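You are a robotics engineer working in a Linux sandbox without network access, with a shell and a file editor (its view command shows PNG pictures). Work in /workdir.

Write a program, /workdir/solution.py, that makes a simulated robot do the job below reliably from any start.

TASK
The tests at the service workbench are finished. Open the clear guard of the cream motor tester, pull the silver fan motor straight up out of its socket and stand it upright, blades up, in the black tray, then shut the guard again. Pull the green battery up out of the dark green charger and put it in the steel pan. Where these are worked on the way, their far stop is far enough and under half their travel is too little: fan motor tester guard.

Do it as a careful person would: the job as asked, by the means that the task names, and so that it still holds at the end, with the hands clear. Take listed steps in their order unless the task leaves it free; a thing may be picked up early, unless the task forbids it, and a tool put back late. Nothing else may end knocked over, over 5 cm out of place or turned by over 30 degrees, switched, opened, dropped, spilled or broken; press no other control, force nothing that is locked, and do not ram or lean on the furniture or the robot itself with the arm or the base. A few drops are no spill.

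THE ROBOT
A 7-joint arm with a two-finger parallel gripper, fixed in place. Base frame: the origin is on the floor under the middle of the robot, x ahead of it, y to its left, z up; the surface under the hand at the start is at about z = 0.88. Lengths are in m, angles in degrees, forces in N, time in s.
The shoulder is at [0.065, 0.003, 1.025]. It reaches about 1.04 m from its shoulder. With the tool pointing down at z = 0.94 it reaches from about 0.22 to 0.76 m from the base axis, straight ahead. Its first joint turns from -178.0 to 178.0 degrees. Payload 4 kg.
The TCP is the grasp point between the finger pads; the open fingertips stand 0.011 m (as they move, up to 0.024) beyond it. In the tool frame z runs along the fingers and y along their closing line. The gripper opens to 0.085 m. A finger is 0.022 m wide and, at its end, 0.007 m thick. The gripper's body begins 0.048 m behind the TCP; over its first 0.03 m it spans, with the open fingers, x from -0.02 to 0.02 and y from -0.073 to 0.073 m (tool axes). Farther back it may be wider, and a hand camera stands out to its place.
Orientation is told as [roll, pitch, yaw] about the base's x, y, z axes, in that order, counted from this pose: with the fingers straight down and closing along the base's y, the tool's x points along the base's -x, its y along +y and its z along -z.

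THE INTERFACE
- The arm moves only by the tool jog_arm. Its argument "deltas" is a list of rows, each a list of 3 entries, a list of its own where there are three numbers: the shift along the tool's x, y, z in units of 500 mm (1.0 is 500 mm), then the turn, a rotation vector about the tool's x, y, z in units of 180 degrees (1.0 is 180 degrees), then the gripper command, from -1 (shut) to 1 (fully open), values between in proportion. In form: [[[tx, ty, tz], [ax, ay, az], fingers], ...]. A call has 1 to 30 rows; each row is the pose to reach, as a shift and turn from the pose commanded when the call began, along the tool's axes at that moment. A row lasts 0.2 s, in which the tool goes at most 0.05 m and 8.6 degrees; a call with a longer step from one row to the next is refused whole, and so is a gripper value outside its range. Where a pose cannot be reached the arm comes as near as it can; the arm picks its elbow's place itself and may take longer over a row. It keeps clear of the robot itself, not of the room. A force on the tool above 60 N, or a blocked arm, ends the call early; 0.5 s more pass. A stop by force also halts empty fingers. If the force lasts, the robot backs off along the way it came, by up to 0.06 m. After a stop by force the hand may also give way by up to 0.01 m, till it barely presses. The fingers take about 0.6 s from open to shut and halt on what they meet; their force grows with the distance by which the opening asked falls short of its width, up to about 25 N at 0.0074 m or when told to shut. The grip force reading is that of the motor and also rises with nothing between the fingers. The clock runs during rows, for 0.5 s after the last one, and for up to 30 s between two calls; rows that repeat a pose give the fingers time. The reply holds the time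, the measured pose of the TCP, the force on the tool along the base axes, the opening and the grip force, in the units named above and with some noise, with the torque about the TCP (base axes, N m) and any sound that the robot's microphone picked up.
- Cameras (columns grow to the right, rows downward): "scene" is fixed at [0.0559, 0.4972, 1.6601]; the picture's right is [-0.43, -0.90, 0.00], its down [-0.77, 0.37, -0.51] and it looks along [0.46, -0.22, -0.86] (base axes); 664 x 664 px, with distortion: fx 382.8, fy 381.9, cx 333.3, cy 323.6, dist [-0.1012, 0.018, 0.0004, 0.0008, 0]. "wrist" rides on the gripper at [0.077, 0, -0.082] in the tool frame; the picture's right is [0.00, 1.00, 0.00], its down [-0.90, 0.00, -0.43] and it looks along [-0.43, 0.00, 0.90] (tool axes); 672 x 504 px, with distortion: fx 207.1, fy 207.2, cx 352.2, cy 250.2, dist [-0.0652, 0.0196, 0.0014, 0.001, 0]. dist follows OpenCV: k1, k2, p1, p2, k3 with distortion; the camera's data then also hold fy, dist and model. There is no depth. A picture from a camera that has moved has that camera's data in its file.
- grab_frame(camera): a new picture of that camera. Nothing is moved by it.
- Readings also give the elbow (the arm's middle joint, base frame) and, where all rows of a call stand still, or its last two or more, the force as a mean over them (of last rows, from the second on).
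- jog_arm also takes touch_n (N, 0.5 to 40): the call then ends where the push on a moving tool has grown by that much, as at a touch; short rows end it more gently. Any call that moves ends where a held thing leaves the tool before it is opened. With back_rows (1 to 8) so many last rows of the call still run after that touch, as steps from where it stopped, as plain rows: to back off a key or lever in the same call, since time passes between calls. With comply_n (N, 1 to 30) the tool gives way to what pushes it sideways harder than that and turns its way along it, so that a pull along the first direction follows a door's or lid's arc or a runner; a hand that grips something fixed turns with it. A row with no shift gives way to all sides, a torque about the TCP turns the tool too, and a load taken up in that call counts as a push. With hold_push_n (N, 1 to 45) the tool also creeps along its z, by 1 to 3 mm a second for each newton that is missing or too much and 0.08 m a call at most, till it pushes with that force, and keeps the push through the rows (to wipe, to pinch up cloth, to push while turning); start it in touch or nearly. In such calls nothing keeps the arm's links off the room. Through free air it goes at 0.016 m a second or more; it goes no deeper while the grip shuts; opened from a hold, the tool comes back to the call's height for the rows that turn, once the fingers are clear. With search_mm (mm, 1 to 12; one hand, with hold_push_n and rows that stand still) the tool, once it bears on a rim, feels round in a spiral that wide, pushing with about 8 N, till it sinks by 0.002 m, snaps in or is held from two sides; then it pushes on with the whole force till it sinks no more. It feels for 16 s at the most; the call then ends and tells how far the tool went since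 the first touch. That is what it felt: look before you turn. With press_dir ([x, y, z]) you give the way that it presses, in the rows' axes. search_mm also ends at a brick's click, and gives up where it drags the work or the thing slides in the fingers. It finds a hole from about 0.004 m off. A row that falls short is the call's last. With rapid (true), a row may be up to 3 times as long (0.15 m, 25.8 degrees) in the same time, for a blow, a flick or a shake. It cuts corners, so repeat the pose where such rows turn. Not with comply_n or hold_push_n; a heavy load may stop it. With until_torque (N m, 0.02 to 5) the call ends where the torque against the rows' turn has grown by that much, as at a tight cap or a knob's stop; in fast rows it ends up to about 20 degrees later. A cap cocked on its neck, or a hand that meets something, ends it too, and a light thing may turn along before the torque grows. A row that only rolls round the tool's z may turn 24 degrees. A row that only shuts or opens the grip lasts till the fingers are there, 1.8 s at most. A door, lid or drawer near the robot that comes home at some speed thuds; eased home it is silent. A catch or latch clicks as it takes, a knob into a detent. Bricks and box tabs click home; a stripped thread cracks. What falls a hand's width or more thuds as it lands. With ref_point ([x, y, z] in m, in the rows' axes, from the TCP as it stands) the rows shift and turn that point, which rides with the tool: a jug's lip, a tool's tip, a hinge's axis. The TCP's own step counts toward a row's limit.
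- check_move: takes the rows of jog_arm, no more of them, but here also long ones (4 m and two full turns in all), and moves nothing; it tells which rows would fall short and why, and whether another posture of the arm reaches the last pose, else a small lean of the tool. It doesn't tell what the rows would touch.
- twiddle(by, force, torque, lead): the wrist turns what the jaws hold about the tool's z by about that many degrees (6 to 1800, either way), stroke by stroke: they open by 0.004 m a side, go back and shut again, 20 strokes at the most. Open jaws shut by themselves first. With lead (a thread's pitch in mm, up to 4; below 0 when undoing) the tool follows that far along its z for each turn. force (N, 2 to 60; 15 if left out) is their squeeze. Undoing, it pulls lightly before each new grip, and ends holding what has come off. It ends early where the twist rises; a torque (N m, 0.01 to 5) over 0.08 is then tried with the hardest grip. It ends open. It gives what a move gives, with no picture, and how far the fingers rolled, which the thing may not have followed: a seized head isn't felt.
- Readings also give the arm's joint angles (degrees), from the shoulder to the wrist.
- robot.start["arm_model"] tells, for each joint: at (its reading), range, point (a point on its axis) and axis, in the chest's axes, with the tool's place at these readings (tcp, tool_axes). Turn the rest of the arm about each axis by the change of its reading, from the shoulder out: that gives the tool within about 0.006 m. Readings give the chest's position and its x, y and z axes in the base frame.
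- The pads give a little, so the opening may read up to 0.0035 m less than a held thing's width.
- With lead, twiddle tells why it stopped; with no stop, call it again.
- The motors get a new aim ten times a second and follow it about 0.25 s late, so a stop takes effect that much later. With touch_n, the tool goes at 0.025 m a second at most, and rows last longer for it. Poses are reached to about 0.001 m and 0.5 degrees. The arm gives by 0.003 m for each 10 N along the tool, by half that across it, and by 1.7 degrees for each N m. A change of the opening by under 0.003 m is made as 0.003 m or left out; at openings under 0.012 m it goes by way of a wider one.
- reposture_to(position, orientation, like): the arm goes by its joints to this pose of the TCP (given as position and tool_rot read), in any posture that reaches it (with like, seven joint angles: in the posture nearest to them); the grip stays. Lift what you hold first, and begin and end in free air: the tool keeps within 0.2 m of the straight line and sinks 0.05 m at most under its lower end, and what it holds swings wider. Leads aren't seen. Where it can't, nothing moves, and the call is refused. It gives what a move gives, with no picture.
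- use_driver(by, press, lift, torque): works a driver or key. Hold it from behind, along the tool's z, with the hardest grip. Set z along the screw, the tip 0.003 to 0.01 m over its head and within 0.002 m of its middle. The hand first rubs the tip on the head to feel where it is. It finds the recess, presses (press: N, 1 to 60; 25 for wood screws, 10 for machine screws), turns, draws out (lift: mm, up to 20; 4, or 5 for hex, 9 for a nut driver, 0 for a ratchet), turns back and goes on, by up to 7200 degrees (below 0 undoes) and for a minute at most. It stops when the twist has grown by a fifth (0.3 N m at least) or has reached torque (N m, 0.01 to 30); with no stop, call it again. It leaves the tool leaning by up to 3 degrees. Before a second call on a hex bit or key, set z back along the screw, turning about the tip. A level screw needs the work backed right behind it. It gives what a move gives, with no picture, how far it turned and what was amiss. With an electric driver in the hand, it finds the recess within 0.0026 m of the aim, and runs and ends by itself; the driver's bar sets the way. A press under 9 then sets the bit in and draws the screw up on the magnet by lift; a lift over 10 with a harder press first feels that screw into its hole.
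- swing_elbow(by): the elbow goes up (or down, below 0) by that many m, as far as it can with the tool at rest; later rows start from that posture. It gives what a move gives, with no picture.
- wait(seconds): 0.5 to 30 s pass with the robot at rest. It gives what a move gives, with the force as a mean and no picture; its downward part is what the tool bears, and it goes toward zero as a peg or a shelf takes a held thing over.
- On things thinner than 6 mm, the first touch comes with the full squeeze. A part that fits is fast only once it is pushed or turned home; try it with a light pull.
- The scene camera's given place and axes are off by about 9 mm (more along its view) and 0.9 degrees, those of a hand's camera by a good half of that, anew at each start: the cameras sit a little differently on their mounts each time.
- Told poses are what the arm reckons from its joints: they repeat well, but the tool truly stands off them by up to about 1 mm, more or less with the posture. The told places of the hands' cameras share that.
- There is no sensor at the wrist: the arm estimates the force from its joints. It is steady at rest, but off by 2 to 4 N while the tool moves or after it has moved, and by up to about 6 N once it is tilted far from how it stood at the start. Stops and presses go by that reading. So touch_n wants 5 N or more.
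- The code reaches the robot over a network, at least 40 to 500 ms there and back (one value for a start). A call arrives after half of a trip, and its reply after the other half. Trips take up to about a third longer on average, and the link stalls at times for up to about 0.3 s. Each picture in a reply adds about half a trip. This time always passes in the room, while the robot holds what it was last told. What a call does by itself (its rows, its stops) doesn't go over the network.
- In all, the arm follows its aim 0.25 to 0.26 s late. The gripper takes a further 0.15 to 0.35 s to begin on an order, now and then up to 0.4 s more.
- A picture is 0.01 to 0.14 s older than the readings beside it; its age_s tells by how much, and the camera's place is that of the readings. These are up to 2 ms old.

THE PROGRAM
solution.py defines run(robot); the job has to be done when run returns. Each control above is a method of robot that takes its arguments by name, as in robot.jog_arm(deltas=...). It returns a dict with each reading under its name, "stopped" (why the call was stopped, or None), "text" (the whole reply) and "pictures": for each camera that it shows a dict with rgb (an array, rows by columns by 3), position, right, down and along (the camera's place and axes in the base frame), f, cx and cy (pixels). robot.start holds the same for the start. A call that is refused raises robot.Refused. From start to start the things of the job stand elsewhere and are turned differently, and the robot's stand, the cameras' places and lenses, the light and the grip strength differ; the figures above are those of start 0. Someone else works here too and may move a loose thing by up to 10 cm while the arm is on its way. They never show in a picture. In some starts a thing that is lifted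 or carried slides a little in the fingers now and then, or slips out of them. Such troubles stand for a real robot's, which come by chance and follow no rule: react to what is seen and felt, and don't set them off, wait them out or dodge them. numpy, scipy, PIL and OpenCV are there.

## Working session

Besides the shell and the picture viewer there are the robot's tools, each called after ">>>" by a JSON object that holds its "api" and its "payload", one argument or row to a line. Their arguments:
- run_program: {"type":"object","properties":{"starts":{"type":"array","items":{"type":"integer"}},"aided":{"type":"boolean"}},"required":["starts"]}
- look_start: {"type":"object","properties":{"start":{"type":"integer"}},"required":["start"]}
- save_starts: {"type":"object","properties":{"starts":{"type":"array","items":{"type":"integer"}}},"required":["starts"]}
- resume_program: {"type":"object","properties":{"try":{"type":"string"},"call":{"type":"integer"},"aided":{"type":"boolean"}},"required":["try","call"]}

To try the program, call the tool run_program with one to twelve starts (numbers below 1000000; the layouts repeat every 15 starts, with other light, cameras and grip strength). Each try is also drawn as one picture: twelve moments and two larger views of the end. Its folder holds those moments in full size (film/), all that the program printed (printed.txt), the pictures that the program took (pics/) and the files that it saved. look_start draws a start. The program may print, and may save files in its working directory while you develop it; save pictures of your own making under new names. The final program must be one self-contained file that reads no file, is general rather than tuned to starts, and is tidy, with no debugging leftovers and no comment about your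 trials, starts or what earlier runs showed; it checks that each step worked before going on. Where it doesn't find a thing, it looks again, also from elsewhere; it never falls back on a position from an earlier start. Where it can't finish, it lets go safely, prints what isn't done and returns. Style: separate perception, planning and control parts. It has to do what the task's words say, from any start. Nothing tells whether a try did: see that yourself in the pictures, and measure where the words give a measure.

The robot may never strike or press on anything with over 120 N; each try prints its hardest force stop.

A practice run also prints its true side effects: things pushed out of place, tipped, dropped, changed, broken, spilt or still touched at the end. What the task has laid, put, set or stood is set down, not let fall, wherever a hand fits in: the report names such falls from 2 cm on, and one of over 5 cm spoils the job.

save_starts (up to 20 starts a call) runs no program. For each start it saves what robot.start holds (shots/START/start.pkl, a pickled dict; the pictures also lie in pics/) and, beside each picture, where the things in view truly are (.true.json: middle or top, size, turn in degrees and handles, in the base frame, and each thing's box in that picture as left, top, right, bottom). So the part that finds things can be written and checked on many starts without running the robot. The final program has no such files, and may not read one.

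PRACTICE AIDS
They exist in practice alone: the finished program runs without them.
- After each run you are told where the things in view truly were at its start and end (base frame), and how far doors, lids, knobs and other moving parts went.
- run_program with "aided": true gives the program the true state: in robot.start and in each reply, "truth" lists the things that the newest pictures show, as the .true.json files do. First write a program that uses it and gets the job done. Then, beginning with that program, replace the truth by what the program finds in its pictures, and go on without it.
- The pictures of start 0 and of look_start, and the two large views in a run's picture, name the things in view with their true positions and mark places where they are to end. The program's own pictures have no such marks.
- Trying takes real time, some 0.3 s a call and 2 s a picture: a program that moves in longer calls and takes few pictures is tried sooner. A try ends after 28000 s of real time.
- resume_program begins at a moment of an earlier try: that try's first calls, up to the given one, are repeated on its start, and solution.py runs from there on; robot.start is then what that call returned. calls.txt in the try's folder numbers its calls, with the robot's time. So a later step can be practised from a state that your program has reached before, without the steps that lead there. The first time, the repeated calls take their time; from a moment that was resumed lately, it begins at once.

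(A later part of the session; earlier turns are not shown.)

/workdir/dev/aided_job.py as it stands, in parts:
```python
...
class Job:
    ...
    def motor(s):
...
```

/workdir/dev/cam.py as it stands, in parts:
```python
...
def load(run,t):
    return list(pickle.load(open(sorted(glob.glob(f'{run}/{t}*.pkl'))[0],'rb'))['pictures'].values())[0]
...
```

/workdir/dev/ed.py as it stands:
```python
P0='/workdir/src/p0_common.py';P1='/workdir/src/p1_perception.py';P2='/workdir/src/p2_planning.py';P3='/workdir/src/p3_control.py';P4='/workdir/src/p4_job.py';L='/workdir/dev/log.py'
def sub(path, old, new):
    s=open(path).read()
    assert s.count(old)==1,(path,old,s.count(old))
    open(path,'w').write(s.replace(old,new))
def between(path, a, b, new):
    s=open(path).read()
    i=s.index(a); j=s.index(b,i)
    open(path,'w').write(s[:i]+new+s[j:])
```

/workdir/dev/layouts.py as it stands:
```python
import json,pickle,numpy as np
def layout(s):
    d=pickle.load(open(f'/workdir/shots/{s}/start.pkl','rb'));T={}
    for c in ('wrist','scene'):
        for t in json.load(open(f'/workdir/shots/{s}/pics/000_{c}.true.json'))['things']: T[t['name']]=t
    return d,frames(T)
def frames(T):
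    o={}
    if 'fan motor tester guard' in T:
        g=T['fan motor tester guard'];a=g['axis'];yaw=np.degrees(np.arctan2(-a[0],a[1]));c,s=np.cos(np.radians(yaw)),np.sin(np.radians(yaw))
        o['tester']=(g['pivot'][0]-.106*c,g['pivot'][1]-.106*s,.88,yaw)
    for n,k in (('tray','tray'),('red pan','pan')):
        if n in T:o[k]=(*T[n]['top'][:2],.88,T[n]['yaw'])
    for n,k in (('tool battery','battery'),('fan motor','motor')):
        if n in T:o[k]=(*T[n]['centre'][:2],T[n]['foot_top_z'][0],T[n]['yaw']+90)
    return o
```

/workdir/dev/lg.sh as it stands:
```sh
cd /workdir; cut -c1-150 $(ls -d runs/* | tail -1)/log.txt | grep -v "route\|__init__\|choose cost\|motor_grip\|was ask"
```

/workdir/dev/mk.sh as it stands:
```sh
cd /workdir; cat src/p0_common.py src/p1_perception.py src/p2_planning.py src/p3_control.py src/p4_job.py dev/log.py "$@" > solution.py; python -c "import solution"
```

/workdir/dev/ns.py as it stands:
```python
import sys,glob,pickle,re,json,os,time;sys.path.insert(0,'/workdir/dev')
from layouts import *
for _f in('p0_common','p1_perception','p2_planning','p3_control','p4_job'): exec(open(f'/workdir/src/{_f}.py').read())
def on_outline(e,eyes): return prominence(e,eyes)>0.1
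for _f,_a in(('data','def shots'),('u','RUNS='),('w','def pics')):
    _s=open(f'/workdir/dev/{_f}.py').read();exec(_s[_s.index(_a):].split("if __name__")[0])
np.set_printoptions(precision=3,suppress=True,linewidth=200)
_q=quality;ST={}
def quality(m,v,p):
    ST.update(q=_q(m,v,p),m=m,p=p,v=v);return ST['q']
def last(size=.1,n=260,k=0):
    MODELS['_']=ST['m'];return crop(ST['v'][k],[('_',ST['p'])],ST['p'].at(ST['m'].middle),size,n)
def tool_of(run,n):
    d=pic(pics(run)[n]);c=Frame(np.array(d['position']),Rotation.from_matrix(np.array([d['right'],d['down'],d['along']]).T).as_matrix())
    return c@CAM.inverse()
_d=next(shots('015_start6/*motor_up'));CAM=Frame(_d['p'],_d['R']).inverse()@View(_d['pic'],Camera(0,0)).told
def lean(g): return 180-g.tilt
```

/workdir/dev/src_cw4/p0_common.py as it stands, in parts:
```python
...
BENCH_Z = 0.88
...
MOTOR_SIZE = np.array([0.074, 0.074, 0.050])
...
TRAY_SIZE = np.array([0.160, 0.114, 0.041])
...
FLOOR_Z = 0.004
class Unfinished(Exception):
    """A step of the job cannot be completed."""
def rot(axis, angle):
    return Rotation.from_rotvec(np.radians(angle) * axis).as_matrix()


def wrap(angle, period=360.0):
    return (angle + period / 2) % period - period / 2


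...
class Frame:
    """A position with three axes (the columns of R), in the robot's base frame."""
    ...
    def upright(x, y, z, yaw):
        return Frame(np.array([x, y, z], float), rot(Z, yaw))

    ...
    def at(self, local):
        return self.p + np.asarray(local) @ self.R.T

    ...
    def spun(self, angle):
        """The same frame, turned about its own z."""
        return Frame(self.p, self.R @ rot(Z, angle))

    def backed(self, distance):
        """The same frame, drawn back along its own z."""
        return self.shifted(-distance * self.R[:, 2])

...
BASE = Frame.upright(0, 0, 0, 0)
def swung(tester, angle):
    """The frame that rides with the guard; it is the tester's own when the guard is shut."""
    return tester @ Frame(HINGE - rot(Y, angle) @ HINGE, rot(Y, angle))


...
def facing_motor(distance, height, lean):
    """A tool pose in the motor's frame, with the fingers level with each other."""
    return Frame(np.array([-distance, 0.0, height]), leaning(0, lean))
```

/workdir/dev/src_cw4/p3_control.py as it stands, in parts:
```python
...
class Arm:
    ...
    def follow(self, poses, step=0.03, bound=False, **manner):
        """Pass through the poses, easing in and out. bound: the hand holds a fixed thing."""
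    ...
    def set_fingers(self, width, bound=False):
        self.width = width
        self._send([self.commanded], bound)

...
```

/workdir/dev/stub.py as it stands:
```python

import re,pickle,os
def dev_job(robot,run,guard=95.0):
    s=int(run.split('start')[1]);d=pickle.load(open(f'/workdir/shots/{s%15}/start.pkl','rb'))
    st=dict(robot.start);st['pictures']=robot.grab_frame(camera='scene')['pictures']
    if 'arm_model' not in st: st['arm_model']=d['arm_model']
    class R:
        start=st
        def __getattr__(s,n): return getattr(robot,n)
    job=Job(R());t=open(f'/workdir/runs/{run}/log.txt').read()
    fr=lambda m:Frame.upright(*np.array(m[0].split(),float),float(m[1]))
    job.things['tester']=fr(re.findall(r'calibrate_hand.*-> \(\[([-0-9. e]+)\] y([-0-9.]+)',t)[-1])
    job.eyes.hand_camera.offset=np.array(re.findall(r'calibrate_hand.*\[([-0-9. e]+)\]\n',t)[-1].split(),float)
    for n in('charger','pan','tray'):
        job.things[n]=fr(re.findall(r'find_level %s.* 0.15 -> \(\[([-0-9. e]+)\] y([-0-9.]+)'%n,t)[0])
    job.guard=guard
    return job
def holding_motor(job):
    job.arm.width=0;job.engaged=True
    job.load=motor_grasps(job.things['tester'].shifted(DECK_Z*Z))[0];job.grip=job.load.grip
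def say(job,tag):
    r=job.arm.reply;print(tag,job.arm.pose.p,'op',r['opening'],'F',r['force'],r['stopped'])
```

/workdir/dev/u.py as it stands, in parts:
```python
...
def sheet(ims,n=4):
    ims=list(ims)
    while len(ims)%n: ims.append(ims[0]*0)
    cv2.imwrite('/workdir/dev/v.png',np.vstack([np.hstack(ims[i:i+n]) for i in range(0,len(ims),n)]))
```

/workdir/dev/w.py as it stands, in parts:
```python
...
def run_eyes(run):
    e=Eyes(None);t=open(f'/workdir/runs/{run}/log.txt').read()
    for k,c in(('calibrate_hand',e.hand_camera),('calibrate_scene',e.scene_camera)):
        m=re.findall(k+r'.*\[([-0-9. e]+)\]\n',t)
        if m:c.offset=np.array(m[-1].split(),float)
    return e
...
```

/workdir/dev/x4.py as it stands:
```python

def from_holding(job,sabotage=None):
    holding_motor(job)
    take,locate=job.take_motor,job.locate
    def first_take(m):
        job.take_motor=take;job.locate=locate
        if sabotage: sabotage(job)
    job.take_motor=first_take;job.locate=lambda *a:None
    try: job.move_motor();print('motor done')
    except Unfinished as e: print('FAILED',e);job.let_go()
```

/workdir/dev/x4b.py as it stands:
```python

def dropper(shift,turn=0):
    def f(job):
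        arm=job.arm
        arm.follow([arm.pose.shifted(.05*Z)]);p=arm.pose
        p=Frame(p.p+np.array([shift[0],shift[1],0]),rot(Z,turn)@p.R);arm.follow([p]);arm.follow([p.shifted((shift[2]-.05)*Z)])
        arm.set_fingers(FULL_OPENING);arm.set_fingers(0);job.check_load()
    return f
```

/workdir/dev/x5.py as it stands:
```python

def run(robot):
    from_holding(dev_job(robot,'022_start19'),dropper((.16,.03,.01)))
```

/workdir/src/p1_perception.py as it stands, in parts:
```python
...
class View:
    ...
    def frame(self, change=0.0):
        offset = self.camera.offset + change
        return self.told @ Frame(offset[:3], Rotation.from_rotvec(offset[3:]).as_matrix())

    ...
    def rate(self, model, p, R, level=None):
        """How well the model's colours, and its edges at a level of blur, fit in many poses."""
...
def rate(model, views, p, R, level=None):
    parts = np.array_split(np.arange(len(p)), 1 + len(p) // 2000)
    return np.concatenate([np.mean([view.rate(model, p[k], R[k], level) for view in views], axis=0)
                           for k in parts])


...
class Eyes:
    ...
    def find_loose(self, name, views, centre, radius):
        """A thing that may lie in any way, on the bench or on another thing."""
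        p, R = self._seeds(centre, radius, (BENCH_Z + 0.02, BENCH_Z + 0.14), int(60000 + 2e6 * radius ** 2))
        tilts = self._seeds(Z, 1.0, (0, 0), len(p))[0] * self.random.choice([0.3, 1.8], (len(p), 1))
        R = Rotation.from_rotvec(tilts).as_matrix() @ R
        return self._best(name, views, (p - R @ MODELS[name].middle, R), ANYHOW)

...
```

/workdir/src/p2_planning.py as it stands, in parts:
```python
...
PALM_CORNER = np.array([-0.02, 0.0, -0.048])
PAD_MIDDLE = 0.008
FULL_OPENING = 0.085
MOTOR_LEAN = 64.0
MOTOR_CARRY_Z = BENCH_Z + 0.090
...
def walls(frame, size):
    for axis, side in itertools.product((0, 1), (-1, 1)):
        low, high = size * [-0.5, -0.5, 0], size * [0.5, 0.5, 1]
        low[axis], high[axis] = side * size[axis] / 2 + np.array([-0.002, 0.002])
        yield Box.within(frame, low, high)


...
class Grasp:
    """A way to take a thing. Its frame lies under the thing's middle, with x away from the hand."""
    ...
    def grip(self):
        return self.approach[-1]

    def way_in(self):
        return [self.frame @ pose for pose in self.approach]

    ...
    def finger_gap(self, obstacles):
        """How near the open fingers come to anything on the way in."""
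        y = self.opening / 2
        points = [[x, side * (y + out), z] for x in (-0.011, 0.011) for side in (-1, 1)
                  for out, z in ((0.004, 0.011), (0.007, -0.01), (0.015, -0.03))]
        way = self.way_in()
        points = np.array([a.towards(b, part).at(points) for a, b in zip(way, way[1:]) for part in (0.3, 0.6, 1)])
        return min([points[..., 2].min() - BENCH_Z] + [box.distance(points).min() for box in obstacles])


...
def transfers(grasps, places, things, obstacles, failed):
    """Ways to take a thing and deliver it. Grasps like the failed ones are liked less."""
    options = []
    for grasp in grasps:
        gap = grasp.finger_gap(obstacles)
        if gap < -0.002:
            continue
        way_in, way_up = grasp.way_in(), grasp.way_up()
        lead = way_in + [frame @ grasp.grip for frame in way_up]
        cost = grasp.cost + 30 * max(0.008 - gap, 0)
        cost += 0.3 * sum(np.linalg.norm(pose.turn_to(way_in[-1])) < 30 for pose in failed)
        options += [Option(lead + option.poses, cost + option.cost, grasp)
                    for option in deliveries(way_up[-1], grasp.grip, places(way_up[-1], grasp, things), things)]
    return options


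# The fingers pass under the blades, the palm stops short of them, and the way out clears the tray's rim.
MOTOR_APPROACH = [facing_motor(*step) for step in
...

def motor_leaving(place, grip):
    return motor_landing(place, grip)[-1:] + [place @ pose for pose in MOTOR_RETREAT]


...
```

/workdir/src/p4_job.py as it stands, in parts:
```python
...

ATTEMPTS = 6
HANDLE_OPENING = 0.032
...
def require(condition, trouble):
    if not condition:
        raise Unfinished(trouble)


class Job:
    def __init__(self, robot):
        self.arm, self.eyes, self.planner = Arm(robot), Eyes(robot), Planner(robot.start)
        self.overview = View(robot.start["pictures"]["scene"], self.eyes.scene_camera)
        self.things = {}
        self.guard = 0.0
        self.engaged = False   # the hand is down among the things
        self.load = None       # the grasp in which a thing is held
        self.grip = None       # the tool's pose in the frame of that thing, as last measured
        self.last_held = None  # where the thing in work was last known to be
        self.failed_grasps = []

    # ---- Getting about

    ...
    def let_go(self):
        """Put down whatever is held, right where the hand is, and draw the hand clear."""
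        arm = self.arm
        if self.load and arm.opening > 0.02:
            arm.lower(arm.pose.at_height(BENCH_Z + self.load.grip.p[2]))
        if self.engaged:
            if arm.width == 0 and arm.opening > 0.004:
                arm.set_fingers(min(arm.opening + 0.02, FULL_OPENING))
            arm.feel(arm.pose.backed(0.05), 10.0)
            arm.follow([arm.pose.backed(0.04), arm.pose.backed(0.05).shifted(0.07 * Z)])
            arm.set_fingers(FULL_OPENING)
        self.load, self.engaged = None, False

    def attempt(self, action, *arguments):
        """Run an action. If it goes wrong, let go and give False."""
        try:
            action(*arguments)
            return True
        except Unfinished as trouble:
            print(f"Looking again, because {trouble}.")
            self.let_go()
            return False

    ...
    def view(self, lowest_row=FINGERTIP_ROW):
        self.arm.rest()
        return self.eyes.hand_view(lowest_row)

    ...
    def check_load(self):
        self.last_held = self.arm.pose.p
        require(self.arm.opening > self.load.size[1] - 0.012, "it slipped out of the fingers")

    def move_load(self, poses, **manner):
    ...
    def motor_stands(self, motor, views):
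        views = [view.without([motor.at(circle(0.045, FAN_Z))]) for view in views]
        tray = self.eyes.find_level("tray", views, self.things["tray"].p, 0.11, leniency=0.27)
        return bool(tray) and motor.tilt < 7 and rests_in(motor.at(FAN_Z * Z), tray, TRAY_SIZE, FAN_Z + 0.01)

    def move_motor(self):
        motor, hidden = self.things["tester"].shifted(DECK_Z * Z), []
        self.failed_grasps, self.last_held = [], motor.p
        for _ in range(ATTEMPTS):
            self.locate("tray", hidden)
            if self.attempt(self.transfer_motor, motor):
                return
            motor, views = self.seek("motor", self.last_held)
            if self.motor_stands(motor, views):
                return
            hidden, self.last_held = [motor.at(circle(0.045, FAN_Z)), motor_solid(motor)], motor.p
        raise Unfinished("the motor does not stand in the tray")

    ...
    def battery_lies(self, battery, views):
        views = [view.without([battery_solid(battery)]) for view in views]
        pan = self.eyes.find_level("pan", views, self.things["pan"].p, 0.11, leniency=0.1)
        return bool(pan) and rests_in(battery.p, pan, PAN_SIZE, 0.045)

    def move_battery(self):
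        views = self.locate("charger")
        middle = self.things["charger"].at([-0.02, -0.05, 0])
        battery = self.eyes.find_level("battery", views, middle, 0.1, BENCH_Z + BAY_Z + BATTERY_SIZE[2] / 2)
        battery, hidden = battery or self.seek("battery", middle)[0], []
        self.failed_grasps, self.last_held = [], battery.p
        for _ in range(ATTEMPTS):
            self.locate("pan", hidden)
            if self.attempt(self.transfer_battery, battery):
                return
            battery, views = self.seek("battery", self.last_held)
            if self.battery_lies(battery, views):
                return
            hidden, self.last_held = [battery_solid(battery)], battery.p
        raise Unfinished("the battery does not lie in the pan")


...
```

```bash
sh /workdir/dev/lg.sh
```

```text
t128 let_go -> None op 0.0851 tcp [ 0.524 -0.065  1.118]
t151 find_loose motor [3] [ 0.521 -0.154  0.93 ] 0.15 -> ([ 0.514 -0.171  0.912] y-87.6 t68.5) q0.69 pic3
t188 find_loose motor [3] [ 0.517 -0.206  0.926] 0.02 -> ([ 0.515 -0.168  0.913] y-177.6 t66.5) q0.66 pic6
t188 seek motor [ 0.521 -0.154  1.004] -> [2] op 0.0851 tcp [ 0.595 -0.16   1.077]
t188 find_level tray [3] [ 0.359 -0.204  0.88 ] 0.11 -> ([ 0.362 -0.203  0.88 ] y13.6 t0.0) q0.63 pic6
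t188 motor_stands ([ 0.515 -0.168  0.913] y-177.6 t66.5) [3] -> False op 0.0851 tcp [ 0.595 -0.16   1.077]
t195 find_level tray [1] [ 0.359 -0.204  0.88 ] 0.15 -> ([ 0.361 -0.205  0.88 ] y13.8 t0.0) q0.82 pic7
t208 find_near motor [2] ([ 0.515 -0.168  0.913] y-90.7 t66.5) 0.01 -> ([ 0.515 -0.168  0.913] y-176.6 t66.5) q0.63 pic9
t219   stop: stopped in row 11: the held thing left the tool; the commanded pose is [] [ 0.516 -0.188  1.006] op 0.0581 [2.1, 1.6, -0.3]
t219 take RAISED it slipped out of the fingers
t222 lower ([ 0.516 -0.188  0.912] y-87.6 t177.3) -> None [ 0.516 -0.188  0.988]
t229 let_go -> None op 0.0851 tcp [ 0.519 -0.192  1.158]
t249 find_loose motor [3] [ 0.516 -0.188  0.93 ] 0.15 -> ([ 0.517 -0.176  0.913] y-176.0 t70.3) q0.65 pic12
t286 find_loose motor [3] [ 0.519 -0.211  0.925] 0.02 -> ([ 0.518 -0.174  0.913] y-177.5 t66.8) q0.67 pic15
t286 seek motor [ 0.516 -0.188  1.006] -> [2] op 0.0851 tcp [ 0.598 -0.166  1.076]
t286 find_level tray [3] [ 0.361 -0.205  0.88 ] 0.11 -> ([ 0.362 -0.203  0.88 ] y-166.8 t0.0) q0.61 pic15
t286 motor_stands ([ 0.518 -0.174  0.913] y-177.5 t66.8) [3] -> False op 0.0851 tcp [ 0.598 -0.166  1.076]
t293 find_level tray [1] [ 0.361 -0.205  0.88 ] 0.15 -> ([ 0.361 -0.205  0.88 ] y-166.2 t0.0) q0.83 pic16
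t305 find_near motor [2] ([ 0.518 -0.174  0.913] y-85.0 t66.8) 0.01 -> ([ 0.518 -0.174  0.913] y-178.0 t67.0) q0.63 pic18
t316   stop: stopped in row 9: the held thing left the tool; the commanded pose is  [] [ 0.518 -0.192  0.997] op 0.0241 [1.7, 0.0, 1.2]
t316 take RAISED it slipped out of the fingers
t317 lower ([ 0.518 -0.192  0.912] y-87.2 t177.0) -> None [ 0.518 -0.193  0.996]
t318   stop: stopped in row 3: the held thing left the tool; the commanded pose is  [] [ 0.519 -0.193  1.004] op 0.0 [0.8, 0.8, 0.8]
t322 let_go -> None op 0.0851 tcp [ 0.517 -0.196  1.124]
t341 find_loose motor [3] [ 0.518 -0.192  0.93 ] 0.15 -> ([ 0.53  -0.17   0.908] y-0.6 t75.5) q0.68 pic21
t379 find_loose motor [3] [ 0.53  -0.206  0.917] 0.02 -> ([ 0.528 -0.172  0.912] y179.4 t67.1) q0.68 pic24
t379 seek motor [ 0.518 -0.192  0.997] -> [2] op 0.0851 tcp [ 0.608 -0.161  1.068]
t379 find_level tray [3] [ 0.361 -0.205  0.88 ] 0.11 -> ([ 0.362 -0.205  0.88 ] y14.2 t0.0) q0.64 pic24
t379 motor_stands ([ 0.528 -0.172  0.912] y179.4 t67.1) [3] -> False op 0.0851 tcp [ 0.608 -0.161  1.068]
t388 find_level tray [1] [ 0.361 -0.205  0.88 ] 0.15 -> ([ 0.361 -0.205  0.88 ] y-166.2 t0.0) q0.84 pic25
t400 find_near motor [2] ([ 0.528 -0.172  0.912] y-92.2 t67.1) 0.01 -> ([ 0.528 -0.172  0.914] y179.2 t67.8) q0.62 pic27
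t415 take Grasp -> None op 0.0738 tcp [ 0.528 -0.17   1.002]
t416 measure_swing -> 0.0 op 0.0738 tcp [ 0.528 -0.17   1.002]
t420 carry function -> ([ 0.362 -0.209  0.884] y-92.2 t0.0) op 0.0738 tcp [ 0.363 -0.182  1.002]
t421 measure_swing -> 0.0 op 0.0738 tcp [ 0.363 -0.182  1.002]
t427 lower ([ 0.363 -0.187  0.923] y-92.2 t123.0) -> None [ 0.362 -0.188  0.926]
t428 set_down [1] 0.015 -> True op 0.0851 tcp [ 0.363 -0.188  0.925]
t437 find_near motor [2] ([ 0.362 -0.209  0.884] y-92.2 t0.0) 0.03 -> ([ 0.359 -0.208  0.884] y-1.2 t0.5) q0.75 pic31
t437 find_level tray [2] [ 0.361 -0.205  0.88 ] 0.11 -> ([ 0.361 -0.204  0.88 ] y13.4 t0.0) q0.59 pic31
t437 motor_stands ([ 0.359 -0.208  0.884] y-1.2 t0.5) [2] -> True op 0.0851 tcp [ 0.367 -0.109  1.054]
```

```bash
cd /workdir/dev && python - <<'EOF'
from ed import *
sub(P4,'''        require(self.arm.opening > self.load.size[1] - 0.012, "it slipped out of the fingers")
''','''        if self.arm.opening < self.load.size[1] - 0.012:
            self.load = None
            raise Unfinished("it slipped out of the fingers")
''')
sub(P4,'if self.load and arm.opening > 0.02:','if self.load:')
sub(P4,'ATTEMPTS = 6','ATTEMPTS = 9')
EOF
sed -i 's/dropper((.*))/dropper((0,0,.01)))/' x5.py; cat x5.py; sh mk.sh dev/stub.py dev/x4.py dev/x4b.py dev/x5.py
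```

```text
def run(robot):
    from_holding(dev_job(robot,'022_start19'),dropper((0,0,.01)))
```

>>> {"api": "resume_program", "payload": {
  "try": "022_start19",
  "call": 58
}}

```text
start 19: the program ran to its end; ended at 180 s after 35 calls; force stops 0; side effects: fan motor was let fall 5 cm into its place; picture: runs/028_start19/film.png
truly, at the start (base frame, m): fan motor tester guard middle [0.51, -0.47, 1.0], turned to -0.0 degrees (shut 0.0, open 95.0); fan motor middle [0.51, -0.475, 0.959], turned -180.0 degrees; tray top [0.36, -0.205, 0.884], turned 14.0 degrees; tool battery middle [0.155, -0.6, 0.94], turned -180.0 degrees; red pan top [0.088, -0.301, 0.884], turned -159.0 degrees; deli tray middle [0.36, -0.205, 0.9], turned 14.0 degrees; fan motor tester test key middle [0.47, -0.305, 0.934], slid to -0.0 (shut 0.0, open 0.003); fan motor tester power switch middle [0.41, -0.305, 0.936], turned to -7.0 degrees (shut -7.0, open 7.0)
truly, at the end (base frame, m): fan motor tester guard middle [0.51, -0.61, 1.089], turned to 95.0 degrees (shut 0.0, open 95.0); fan motor middle [0.385, -0.205, 0.913], turned -60.0 degrees; tool battery middle [0.155, -0.6, 0.94], turned -180.0 degrees; red pan top [0.088, -0.301, 0.884], turned -159.0 degrees; fan motor blades middle [0.385, -0.205, 0.95], turned to -69.1 degrees (shut 0.0, open 360.0); fan motor tester test key middle [0.47, -0.305, 0.934], slid to -0.0 (shut 0.0, open 0.003); fan motor tester power switch middle [0.41, -0.305, 0.936], turned to -7.0 degrees (shut -7.0, open 7.0); deli tray middle [0.391, -0.186, 0.9], turned 27.0 degrees; flaring tool screw middle [0.83, -0.245, 1.023], turned to 0.0 degrees (shut 0.0, open 720.0); drip pan middle [0.088, -0.301, 0.907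], turned -159.0 degrees
truly, parts that move: fan motor tester guard turns from 0 (shut) to 95 (open) degrees: -0 at the start, -0 to 95 on the way, 95 at the end; fan motor tester test key slides from 0 (shut) to 3 (open) mm: -0 at the start, -0 to -0 on the way, -0 at the end; fan motor tester power switch turns from -7 (shut) to 7 (open) degrees: -7 at the start, -7 to -7 on the way, -7 at the end; fan motor blades turns from 0 (shut) to 360 (open) degrees: -1.9 at the start, -69.1 to -1.9 on the way, -69.1 at the end; flaring tool screw turns from 0 (shut) to 720 (open) degrees: 0 at the start, 0 to 0 on the way, 0 at the end; battery charger power switch turns from -7 (shut) to 7 (open) degrees: -7 at the start, -7 to -7 on the way, -7 at the end
Looking again, because it slipped out of the fingers.
motor done
```

```bash
sh /workdir/dev/lg.sh
```

```text
t127 let_go -> None op 0.0851 tcp [ 0.364 -0.094  1.118]
t150 find_loose motor [3] [ 0.361 -0.185  0.93 ] 0.15 -> ([ 0.386 -0.204  0.884] y27.8 t0.4) q0.77 pic3
t180 find_loose motor [3] [ 0.386 -0.204  0.921] 0.02 -> ([ 0.385 -0.205  0.884] y28.6 t0.3) q0.73 pic6
t180 seek motor [ 0.361 -0.185  1.004] -> [2] op 0.0851 tcp [ 0.476 -0.205  1.071]
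t180 find_level tray [3] [ 0.359 -0.204  0.88 ] 0.11 -> ([ 0.392 -0.187  0.88 ] y-153.6 t0.0) q0.55 raw([ 0.392 -0.187  0.88 ] y-153.6 t0.0) pic6
t180 motor_stands ([ 0.385 -0.205  0.884] y28.6 t0.3) [3] -> True op 0.0851 tcp [ 0.476 -0.205  1.071]
```

```bash
cd /workdir/dev && python - <<'EOF'
from ed import *
between(P2,'# The fingers pass under the blades','def motor_leaving','''# The fingers pass under the blades and the palm stops short of them; the higher ways clear the tray's rim.
MOTOR_APPROACH = [facing_motor(*step) for step in
                  ((0.125, 0.18, 55), (0.105, 0.07, 60), (0.068, 0.037, MOTOR_LEAN), (0.0255, 0.032, MOTOR_LEAN))]
HIGH_APPROACH = [facing_motor(*step) for step in
                 ((0.125, 0.18, 55), (0.105, 0.082, 58), (0.068, 0.062, 59), (0.0255, 0.038, 60))]
MOTOR_RETREAT = [facing_motor(*step) for step in ((0.070, 0.0565, 60), (0.105, 0.080, 58), (0.100, 0.17, 35))]


def motor_grasps(motor):
    turns = (0, -90, 90, 180) if motor.tilt > 30 else (0,)
    for side, turn, approach in itertools.product((0, 90, 180, 270), turns, (MOTOR_APPROACH, HIGH_APPROACH)):
        cost = abs(turn) / 1000 + (approach is HIGH_APPROACH)
        yield Grasp(motor.spun(side), MOTOR_SIZE, approach, FULL_OPENING, MOTOR_CARRY_Z, cost, turn)


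def swing_of(grip):
    """How far the motor has swung forward between the pads."""
    return 180 - grip.tilt - MOTOR_LEAN


def motor_landing(place, grip):
    """Tool poses that set the motor on its far edge and roll it back by as much as it has swung.

    It stays tipped just enough to keep the hand off the tray's rim.
    """
    def pose(tip, roll):
        edge, tipped = MOTOR_SIZE[0] / 2 * X, rot(Y, tip + roll)
        hand = Frame(grip.at(PAD_MIDDLE * Z), rot(Y, rolls[0] - roll) @ grip.R).backed(PAD_MIDDLE)
        return Frame(edge - tipped @ edge, tipped) @ hand

    rolls = np.arange(max(swing_of(grip), 0), -2, -4)
    rim = TRAY_SIZE[2] - FLOOR_Z + 0.011
    tip = next((tip for tip in np.arange(0, 15, 0.5) if pose(tip, 0).at(PALM_CORNER)[2] > rim), 15)
    return [place @ pose(tip, roll) for roll in rolls]


''')
sub(P4,'''        self.failed_grasps = []

''','''        self.has_fallen = False
        self.failed_grasps = []

''')
sub(P4,'''            self.load = None
            raise Unfinished("it slipped''','''            self.load, self.has_fallen = None, self.arm.pose.p[2] - self.grip.p[2] > BENCH_Z + 0.025
            raise Unfinished("it slipped''')
sub(P4,'''        """Run an action. If it goes wrong, let go and give False."""
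''','''        """Run an action. If it goes wrong, let go and give False."""
        self.has_fallen = False
''')
sub(P4,'''            if self.motor_stands(motor, views):
''','''            if not self.has_fallen and self.motor_stands(motor, views):
''')
sub(P4,'''            if self.battery_lies(battery, views):
''','''            if not self.has_fallen and self.battery_lies(battery, views):
''')
EOF
sed -i 's/job.load=motor_grasps(\(.*\))\[0\];/job.load=next(motor_grasps(\1));/' stub.py; grep next stub.py
python - <<'EOF'
from ns import *
g=facing_motor(.038,.044,110)
print([(p.p,round(180-p.tilt,1)) for p in motor_landing(BASE,g)][::4])
for g in(MOTOR_APPROACH[-1],HIGH_APPROACH[-1]): print([(p.p,round(180-p.tilt,1)) for p in motor_landing(BASE,g)])
tray=Frame.upright(0,0,.88,0);obs=list(walls(tray,TRAY_SIZE))
for off in(-.008,0,.008):
  print(off,[round(1000*max(g.finger_gap(obs) for g in motor_grasps(Frame.upright(0,off,.884,yaw)) if -45<wrap(g.frame.yaw-90)<=45),1) for yaw in(0,8,16,25,35,45)])
EOF
sh mk.sh dev/stub.py dev/x4.py dev/x4b.py dev/x5.py
```

```text
    job.load=next(motor_grasps(job.things['tester'].shifted(DECK_Z*Z)));job.grip=job.load.grip
[(array([0.017, 0.   , 0.085]), 64.0), (array([-0.005,  0.   ,  0.078]), 64.0), (array([-0.024,  0.   ,  0.065]), 64.0)]
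[(array([-0.021,  0.   ,  0.039]), 57.0)]
[(array([-0.024,  0.   ,  0.04 ]), 58.0)]
-0.008 [np.float64(2.8), np.float64(0.8), np.float64(-1.1), np.float64(3.6), np.float64(2.7), np.float64(-0.8)]
0 [np.float64(4.5), np.float64(2.7), np.float64(3.2), np.float64(-1.5), np.float64(-0.7), np.float64(1.2)]
0.008 [np.float64(8.8), np.float64(6.2), np.float64(2.8), np.float64(2.7), np.float64(2.1), np.float64(-0.0)]
```

```bash
cd /workdir/dev && python - <<'EOF'
from ed import *
between(P2,'        y = self.opening / 2\n','        way = self.way_in()','''        points = [[x, side * (self.opening / 2 + part * max(0.007, 0.003 - 0.4 * z)), z]
                  for x in (-0.011, 0.011) for side in (-1, 1) for part in (0.2, 0.6, 1)
                  for z in np.linspace(-0.03, 0.011, 24)]
''')
sub(P2,'if gap < -0.002:','if gap < -0.001:')
sub(P2,'+ (approach is HIGH_APPROACH)','+ 0.5 * (approach is HIGH_APPROACH)')
EOF
python - <<'EOF'
from ns import *
tray=Frame.upright(0,0,.88,0);obs=list(walls(tray,TRAY_SIZE))
for off in(-.008,0,.008):
  print(off,[[round(1000*float(g.finger_gap(obs)),1) for g in motor_grasps(Frame.upright(0,off,.884,yaw)) if -45<wrap(g.frame.yaw-90)<=45] for yaw in(0,8,16,25,35,45)])
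EOF
sh mk.sh dev/stub.py dev/x4.py dev/x4b.py dev/x5.py
```

```text
-0.008 [[-1.7, 0.7], [-1.9, -1.7], [-1.9, -1.9], [-1.9, -2.0], [-1.9, -1.9], [-1.9, -1.7]]
0 [[-1.7, 4.2], [-2.0, 1.2], [-2.0, -0.8], [-1.9, -1.8], [-1.9, -2.0], [-1.9, -1.9]]
0.008 [[-1.7, 8.3], [-2.0, 5.0], [-2.0, 2.2], [-2.0, 0.2], [-2.0, -1.5], [-1.9, -2.0]]
```

>>> {"api": "resume_program", "payload": {
  "try": "022_start19",
  "call": 58
}}

```text
start 19: the program ran to its end; ended at 257 s after 72 calls; force stops 0; side effects: tray was pushed out of place; picture: runs/029_start19/film.png
truly, at the start (base frame, m): fan motor tester guard middle [0.51, -0.47, 1.0], turned to -0.0 degrees (shut 0.0, open 95.0); fan motor middle [0.51, -0.475, 0.959], turned -180.0 degrees; tray top [0.36, -0.205, 0.884], turned 14.0 degrees; tool battery middle [0.155, -0.6, 0.94], turned -180.0 degrees; red pan top [0.088, -0.301, 0.884], turned -159.0 degrees; deli tray middle [0.36, -0.205, 0.9], turned 14.0 degrees; fan motor tester test key middle [0.47, -0.305, 0.934], slid to -0.0 (shut 0.0, open 0.003); fan motor tester power switch middle [0.41, -0.305, 0.936], turned to -7.0 degrees (shut -7.0, open 7.0)
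truly, at the end (base frame, m): fan motor tester guard middle [0.51, -0.61, 1.089], turned to 95.0 degrees (shut 0.0, open 95.0); fan motor middle [0.38, -0.158, 0.913], turned -41.0 degrees; tray top [0.36, -0.18, 0.884], turned 49.0 degrees; tool battery middle [0.155, -0.6, 0.94], turned -180.0 degrees; red pan top [0.088, -0.301, 0.884], turned -159.0 degrees; fan motor blades middle [0.38, -0.158, 0.95], turned to 9.8 degrees (shut 0.0, open 360.0); fan motor tester power switch middle [0.41, -0.305, 0.936], turned to -7.0 degrees (shut -7.0, open 7.0); deli tray middle [0.36, -0.18, 0.9], turned 49.0 degrees; fan motor tester test key middle [0.47, -0.305, 0.934], slid to -0.0 (shut 0.0, open 0.003); drip pan middle [0.088, -0.301, 0.907], turned -159.0 degrees
truly, parts that move: fan motor tester guard turns from 0 (shut) to 95 (open) degrees: -0 at the start, -0 to 95 on the way, 95 at the end; fan motor tester test key slides from 0 (shut) to 3 (open) mm: -0 at the start, -0 to -0 on the way, -0 at the end; fan motor tester power switch turns from -7 (shut) to 7 (open) degrees: -7 at the start, -7 to -7 on the way, -7 at the end; fan motor blades turns from 0 (shut) to 360 (open) degrees: -1.9 at the start, -1.9 to 17.6 on the way, 9.8 at the end; flaring tool screw turns from 0 (shut) to 720 (open) degrees: 0 at the start, 0 to 0 on the way, 0 at the end; battery charger power switch turns from -7 (shut) to 7 (open) degrees: -7 at the start, -7 to -7 on the way, -7 at the end; flaring tool clamp turns from 0 (shut) to 110 (open) degrees: -0 at the start, -0 to -0 on the way, -0 at the end; flaring tool wing nut turns from 0 (shut) to 180 (open) degrees: 0 at the start, 0 to 0 on the way, 0 at the end
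Looking again, because it slipped out of the fingers.
motor done
```

```bash
sh /workdir/dev/lg.sh
```

```text
t123   stop: None ["out of reach, approached as far as the arm can: row 1 (row 1: the arm can't take that pose from this posture; short by 0.0 m and 3
t130 let_go -> None op 0.0851 tcp [ 0.369 -0.094  1.118]
t153 find_loose motor [3] [ 0.357 -0.183  0.93 ] 0.15 -> ([ 0.314 -0.17   0.916] y-22.0 t66.1) q0.72 pic3
t193 find_loose motor [3] [ 0.345 -0.183  0.931] 0.02 -> ([ 0.314 -0.169  0.917] y-0.4 t66.6) q0.68 pic6
t193 seek motor [ 0.357 -0.183  1.008] -> [2] op 0.0851 tcp [ 0.472 -0.183  1.053]
t200 find_level tray [1] [ 0.359 -0.204  0.88 ] 0.15 -> ([ 0.36  -0.181  0.88 ] y-131.2 t0.0) q0.71 pic7
t217 find_near motor [2] ([ 0.314 -0.169  0.917] y-0.4 t66.6) 0.01 -> ([ 0.314 -0.169  0.918] y-28.6 t66.6) q0.72 pic9
t235 take Grasp -> None op 0.0738 tcp [ 0.329 -0.203  1.002]
t236 measure_swing -> -1.4210854715202004e-14 op 0.0738 tcp [ 0.329 -0.203  1.002]
t239 carry function -> ([ 0.374 -0.165  0.884] y48.8 t0.0) op 0.0738 tcp [ 0.356 -0.184  1.002]
t240 measure_swing -> -1.4210854715202004e-14 op 0.0738 tcp [ 0.356 -0.184  1.002]
t247 lower ([ 0.36  -0.181  0.923] y48.8 t123.0) -> None [ 0.36  -0.182  0.928]
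t248 set_down [1] 0.015 -> True op 0.0851 tcp [ 0.36  -0.182  0.927]
t257 find_near motor [2] ([ 0.374 -0.165  0.884] y48.8 t0.0) 0.03 -> ([ 0.38  -0.157  0.884] y49.2 t0.3) q0.71 pic13
t257 find_level tray [2] [ 0.36  -0.181  0.88 ] 0.11 -> ([ 0.359 -0.18   0.88 ] y-131.1 t0.0) q0.53 raw([ 0.359 -0.18   0.88 ] y-131.1 t0.0) pic13
t257 motor_stands ([ 0.38  -0.157  0.884] y49.2 t0.3) [2] -> True op 0.0851 tcp [ 0.309 -0.241  1.054]
```

```bash
cd /workdir/dev && grep -n " 18[5-9]\.\| 16[5-9]\." ../runs/023_start19/calls.txt; cat > x6.py <<'EOF'

def battery_drops(job,parts):
    carry=job.carry_to_pan;parts=list(parts)
    def bad(rel):
        if not parts: return carry(rel)
        part,tilt=parts.pop(0);arm=job.arm
        goal=job.things['pan'].p if isinstance(part,float) else part
        p=arm.pose.p+(part if isinstance(part,float) else 1)*(goal-arm.pose.p)*[1,1,0]
        arm.follow([Frame(p,arm.pose.R@rot(Y,tilt))]);arm.set_fingers(.07);arm.set_fingers(0);job.check_load()
    job.carry_to_pan=bad
    try: job.move_battery();print('battery done')
    except Unfinished as e: print('FAILED',e);job.let_go()
def run(robot):
    battery_drops(dev_job(robot,'023_start19',0.0),[(.12,20),(.3,15),(.45,15),(1.0,20)])
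EOF
sh mk.sh dev/stub.py dev/x6.py
```

```text
84:84 165.3 s jog_arm
85:85 166.7 s jog_arm
86:86 167.8 s wait
87:87 168.0 s grab_frame
95:95 186.2 s reposture_to
96:96 187.3 s wait
97:97 187.4 s grab_frame
```

>>> {"api": "resume_program", "payload": {
  "try": "023_start19",
  "call": 87
}}

```text
start 19: the program ran to its end; ended at 676 s after 225 calls; force stops 1, the hardest at 60 N; side effects: battery was dropped, not set down; tool battery was let fall 10 cm into its place; picture: runs/030_start19/film.png
truly, at the start (base frame, m): fan motor tester guard middle [0.51, -0.47, 1.0], turned to -0.0 degrees (shut 0.0, open 95.0); fan motor middle [0.51, -0.475, 0.959], turned -180.0 degrees; tray top [0.36, -0.205, 0.884], turned 14.0 degrees; tool battery middle [0.155, -0.6, 0.94], turned -180.0 degrees; red pan top [0.088, -0.301, 0.884], turned -159.0 degrees; deli tray middle [0.36, -0.205, 0.9], turned 14.0 degrees; fan motor tester test key middle [0.47, -0.305, 0.934], slid to -0.0 (shut 0.0, open 0.003); fan motor tester power switch middle [0.41, -0.305, 0.936], turned to -7.0 degrees (shut -7.0, open 7.0)
truly, at the end (base frame, m): fan motor tester guard middle [0.51, -0.47, 1.0], turned to -0.0 degrees (shut 0.0, open 95.0); fan motor middle [0.366, -0.216, 0.913], turned -171.0 degrees; tool battery middle [0.01, -0.302, 0.909], turned -153.0 degrees; red pan top [0.085, -0.304, 0.884], turned -159.0 degrees; battery charger power switch middle [0.005, -0.555, 0.921], turned to -7.0 degrees (shut -7.0, open 7.0); drip pan middle [0.085, -0.304, 0.907], turned -159.0 degrees
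truly, parts that move: fan motor tester guard turns from 0 (shut) to 95 (open) degrees: -0 at the start, -0 to 95 on the way, -0 at the end; fan motor tester test key slides from 0 (shut) to 3 (open) mm: -0 at the start, -0 to -0 on the way, -0 at the end; fan motor tester power switch turns from -7 (shut) to 7 (open) degrees: -7 at the start, -7 to -7 on the way, -7 at the end; fan motor blades turns from 0 (shut) to 360 (open) degrees: -0.7 at the start, -0.7 to 4.5 on the way, 4.5 at the end; flaring tool screw turns from 0 (shut) to 720 (open) degrees: 0 at the start, 0 to 0 on the way, 0 at the end; flaring tool clamp turns from 0 (shut) to 110 (open) degrees: -0 at the start, -0 to -0 on the way, -0 at the end; flaring tool wing nut turns from 0 (shut) to 180 (open) degrees: 0 at the start, 0 to 0 on the way, 0 at the end; battery charger power switch turns from -7 (shut) to 7 (open) degrees: -7 at the start, -7 to -7 on the way, -7 at the end
Looking again, because it slipped out of the fingers.
Looking again, because it slipped out of the fingers.
Looking again, because the fingers met something on their way in.
Looking again, because it slipped out of the fingers.
FAILED the battery was not found
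```

```bash
sh /workdir/dev/lg.sh | grep -v "find_level pan"
```

```text
t181 find_level charger [1] [ 0.154 -0.6    0.88 ] 0.15 -> ([ 0.154 -0.6    0.88 ] y-90.2 t0.0) q0.61 pic1
t181 find_level battery [1] [ 0.104 -0.58   0.88 ] 0.1 0.9400000000000001 -> ([ 0.155 -0.6    0.94 ] y-90.1 t0.0) q0.94 pic1
t208 take Grasp -> None op 0.0479 tcp [ 0.155 -0.599  1.011]
t219 let_go -> None op 0.0851 tcp [ 0.147 -0.509  1.166]
t235 find_loose battery [3] [ 0.147 -0.563  0.93 ] 0.15 -> ([ 0.141 -0.571  0.952] y107.9 t1.2) q0.86 pic5
t263 find_loose battery [3] [ 0.141 -0.571  0.952] 0.02 -> ([ 0.141 -0.571  0.952] y-72.3 t2.5) q0.56 raw([ 0.141 -0.571  0.952] y-72.3 t2.5) pic8
t263 seek battery [ 0.147 -0.563  1.011] -> [2] op 0.0851 tcp [ 0.182 -0.596  1.12 ]
t297 take Grasp -> None op 0.0479 tcp [ 0.14  -0.571  1.012]
t308 let_go -> None op 0.0851 tcp [ 0.116 -0.466  1.179]
t328 find_loose battery [3] [ 0.124 -0.49   0.93 ] 0.15 -> ([ 0.096 -0.437  0.913] y-56.6 t91.4) q0.87 pic12
t355 find_loose battery [3] [ 0.096 -0.437  0.913] 0.02 -> ([ 0.099 -0.438  0.916] y169.6 t91.1) q0.69 pic15
t355 seek battery [ 0.124 -0.49   1.012] -> [2] op 0.0851 tcp [ 0.051 -0.515  1.063]
t385 take RAISED the fingers met something on their way in
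t392 let_go -> None op 0.0851 tcp [ 0.092 -0.436  1.138]
t411 find_loose battery [3] [ 0.099 -0.438  0.93 ] 0.15 -> ([ 0.026 -0.451  0.915] y1.6 t91.1) q0.78 pic19
t436 find_loose battery [3] [ 0.026 -0.451  0.915] 0.02 -> ([ 0.028 -0.45   0.917] y78.0 t91.0) q0.65 pic22
t436 seek battery [ 0.099 -0.438  0.916] -> [2] op 0.0851 tcp [-0.054 -0.495  1.066]
t436 battery_lies ([ 0.028 -0.45   0.917] y78.0 t91.0) [3] -> False op 0.0851 tcp [-0.054 -0.495  1.066]
t470 take Grasp -> None op 0.0483 tcp [ 0.028 -0.45   1.037]
t479   stop: None ['out of reach, approached as far as the arm can: row 4 (row 4: joint 6 at its end (1 is at the shoulder); short by 0.007 m and 0.0 
t481 let_go -> None op 0.0851 tcp [ 0.061 -0.405  1.181]
t504 find_loose battery [3] [ 0.054 -0.382  0.93 ] 0.15 -> ([ 0.011 -0.312  0.894] y156.3 t82.4) q0.61 pic26
t528 find_loose battery [3] [ 0.054 -0.382  0.93 ] 0.3 -> ([ 0.005 -0.319  0.898] y19.9 t91.6) q0.58 pic29
t552 find_loose battery [3] [ 0.254 -0.382  0.93 ] 0.2 -> ([ 0.036 -0.31   0.929] y-164.6 t60.7) q0.61 pic32
t592 find_loose battery [3] [ 0.036 -0.31   0.929] 0.02 -> None q0.47 raw([ 0.015 -0.312  0.894] y-53.8 t84.9) pic35
t620 find_loose battery [3] [ 0.054 -0.182  0.93 ] 0.2 -> ([ 0.01  -0.321  0.894] y-131.9 t85.2) q0.68 pic38
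t645 find_loose battery [3] [-0.146 -0.382  0.93 ] 0.2 -> None q0.53 raw([ 0.024 -0.314  0.885] y-153.5 t89.9) pic41
t676 find_loose battery [3] [ 0.054 -0.582  0.93 ] 0.2 -> None q0.14 raw([ 0.071 -0.611  0.906] y-90.1 t2.2) pic44
t676 seek RAISED the battery was not found
t676 let_go -> None op 0.0851 tcp [ 0.053 -0.615  1.188]
```

```bash
cd /workdir/dev && grep "60 N" ../runs/030_start19/log.txt | cut -c1-200; cat > b1.py <<'EOF'
from ns import *
run='030_start19';e=run_eyes('023_start19')
ims=[]
for ns,c in(((3,4,5),(.141,-.571,.952)),((6,7,8),(.141,-.571,.952)),((10,11,12),(.096,-.437,.913)),((13,14,15),(.096,-.437,.913)),((24,25,26),(.01,-.302,.909)),((33,34,35),(.01,-.302,.909))):
    V=[view(e,run,n+1) for n in ns];e.find_loose('battery',V,np.array(c),.02);print(ns,ST['p'].p,ST['p'].yaw,ST['p'].tilt,ST['q'],[round(float(rate(ST['m'],[v],ST['p'].p[None],ST['p'].R[None])[0]),2) for v in V],[round(lean(tool_of(run,n+1))) for n in ns])
    ims+=[last(.09,260,k) for k in range(3)]
sheet(ims,6)
EOF
ls ../runs/030_start19/pics | head -4; python b1.py
```

```text
113_wrist.json
113_wrist.png
114_scene.json
114_scene.png
(3, 4, 5) [ 0.142 -0.571  0.951] -72.31327995407528 1.638083827657633 0.8507405623572898 [0.0, 0.98, 0.88] [5, 20, 20]
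(6, 7, 8) [ 0.14  -0.571  0.951] 107.49995451917691 2.07344603909358 0.6226355115572612 [0.97, -0.22, 0.94] [10, 35, 35]
(10, 11, 12) [ 0.097 -0.437  0.915] -35.360631769014205 91.3735847987169 0.4247628201899074 [-0.97, 0.94, 0.95] [5, 20, 20]
(13, 14, 15) [ 0.099 -0.438  0.916] -18.35159551455295 91.27008215432123 0.6982441515014286 [0.96, 0.7, 0.36] [10, 35, 35]
(24, 25, 26) [-0.002 -0.3    0.889] 137.07902846149662 114.82229215485448 0.32026906839438846 [-0.97, 0.95, 0.85] [20, 20, 20]
(33, 34, 35) [ 0.01  -0.314  0.897] 6.243539312058445 70.8938703102058 0.5452685157741819 [0.93, 0.14, 0.9] [10, 35, 35]
```

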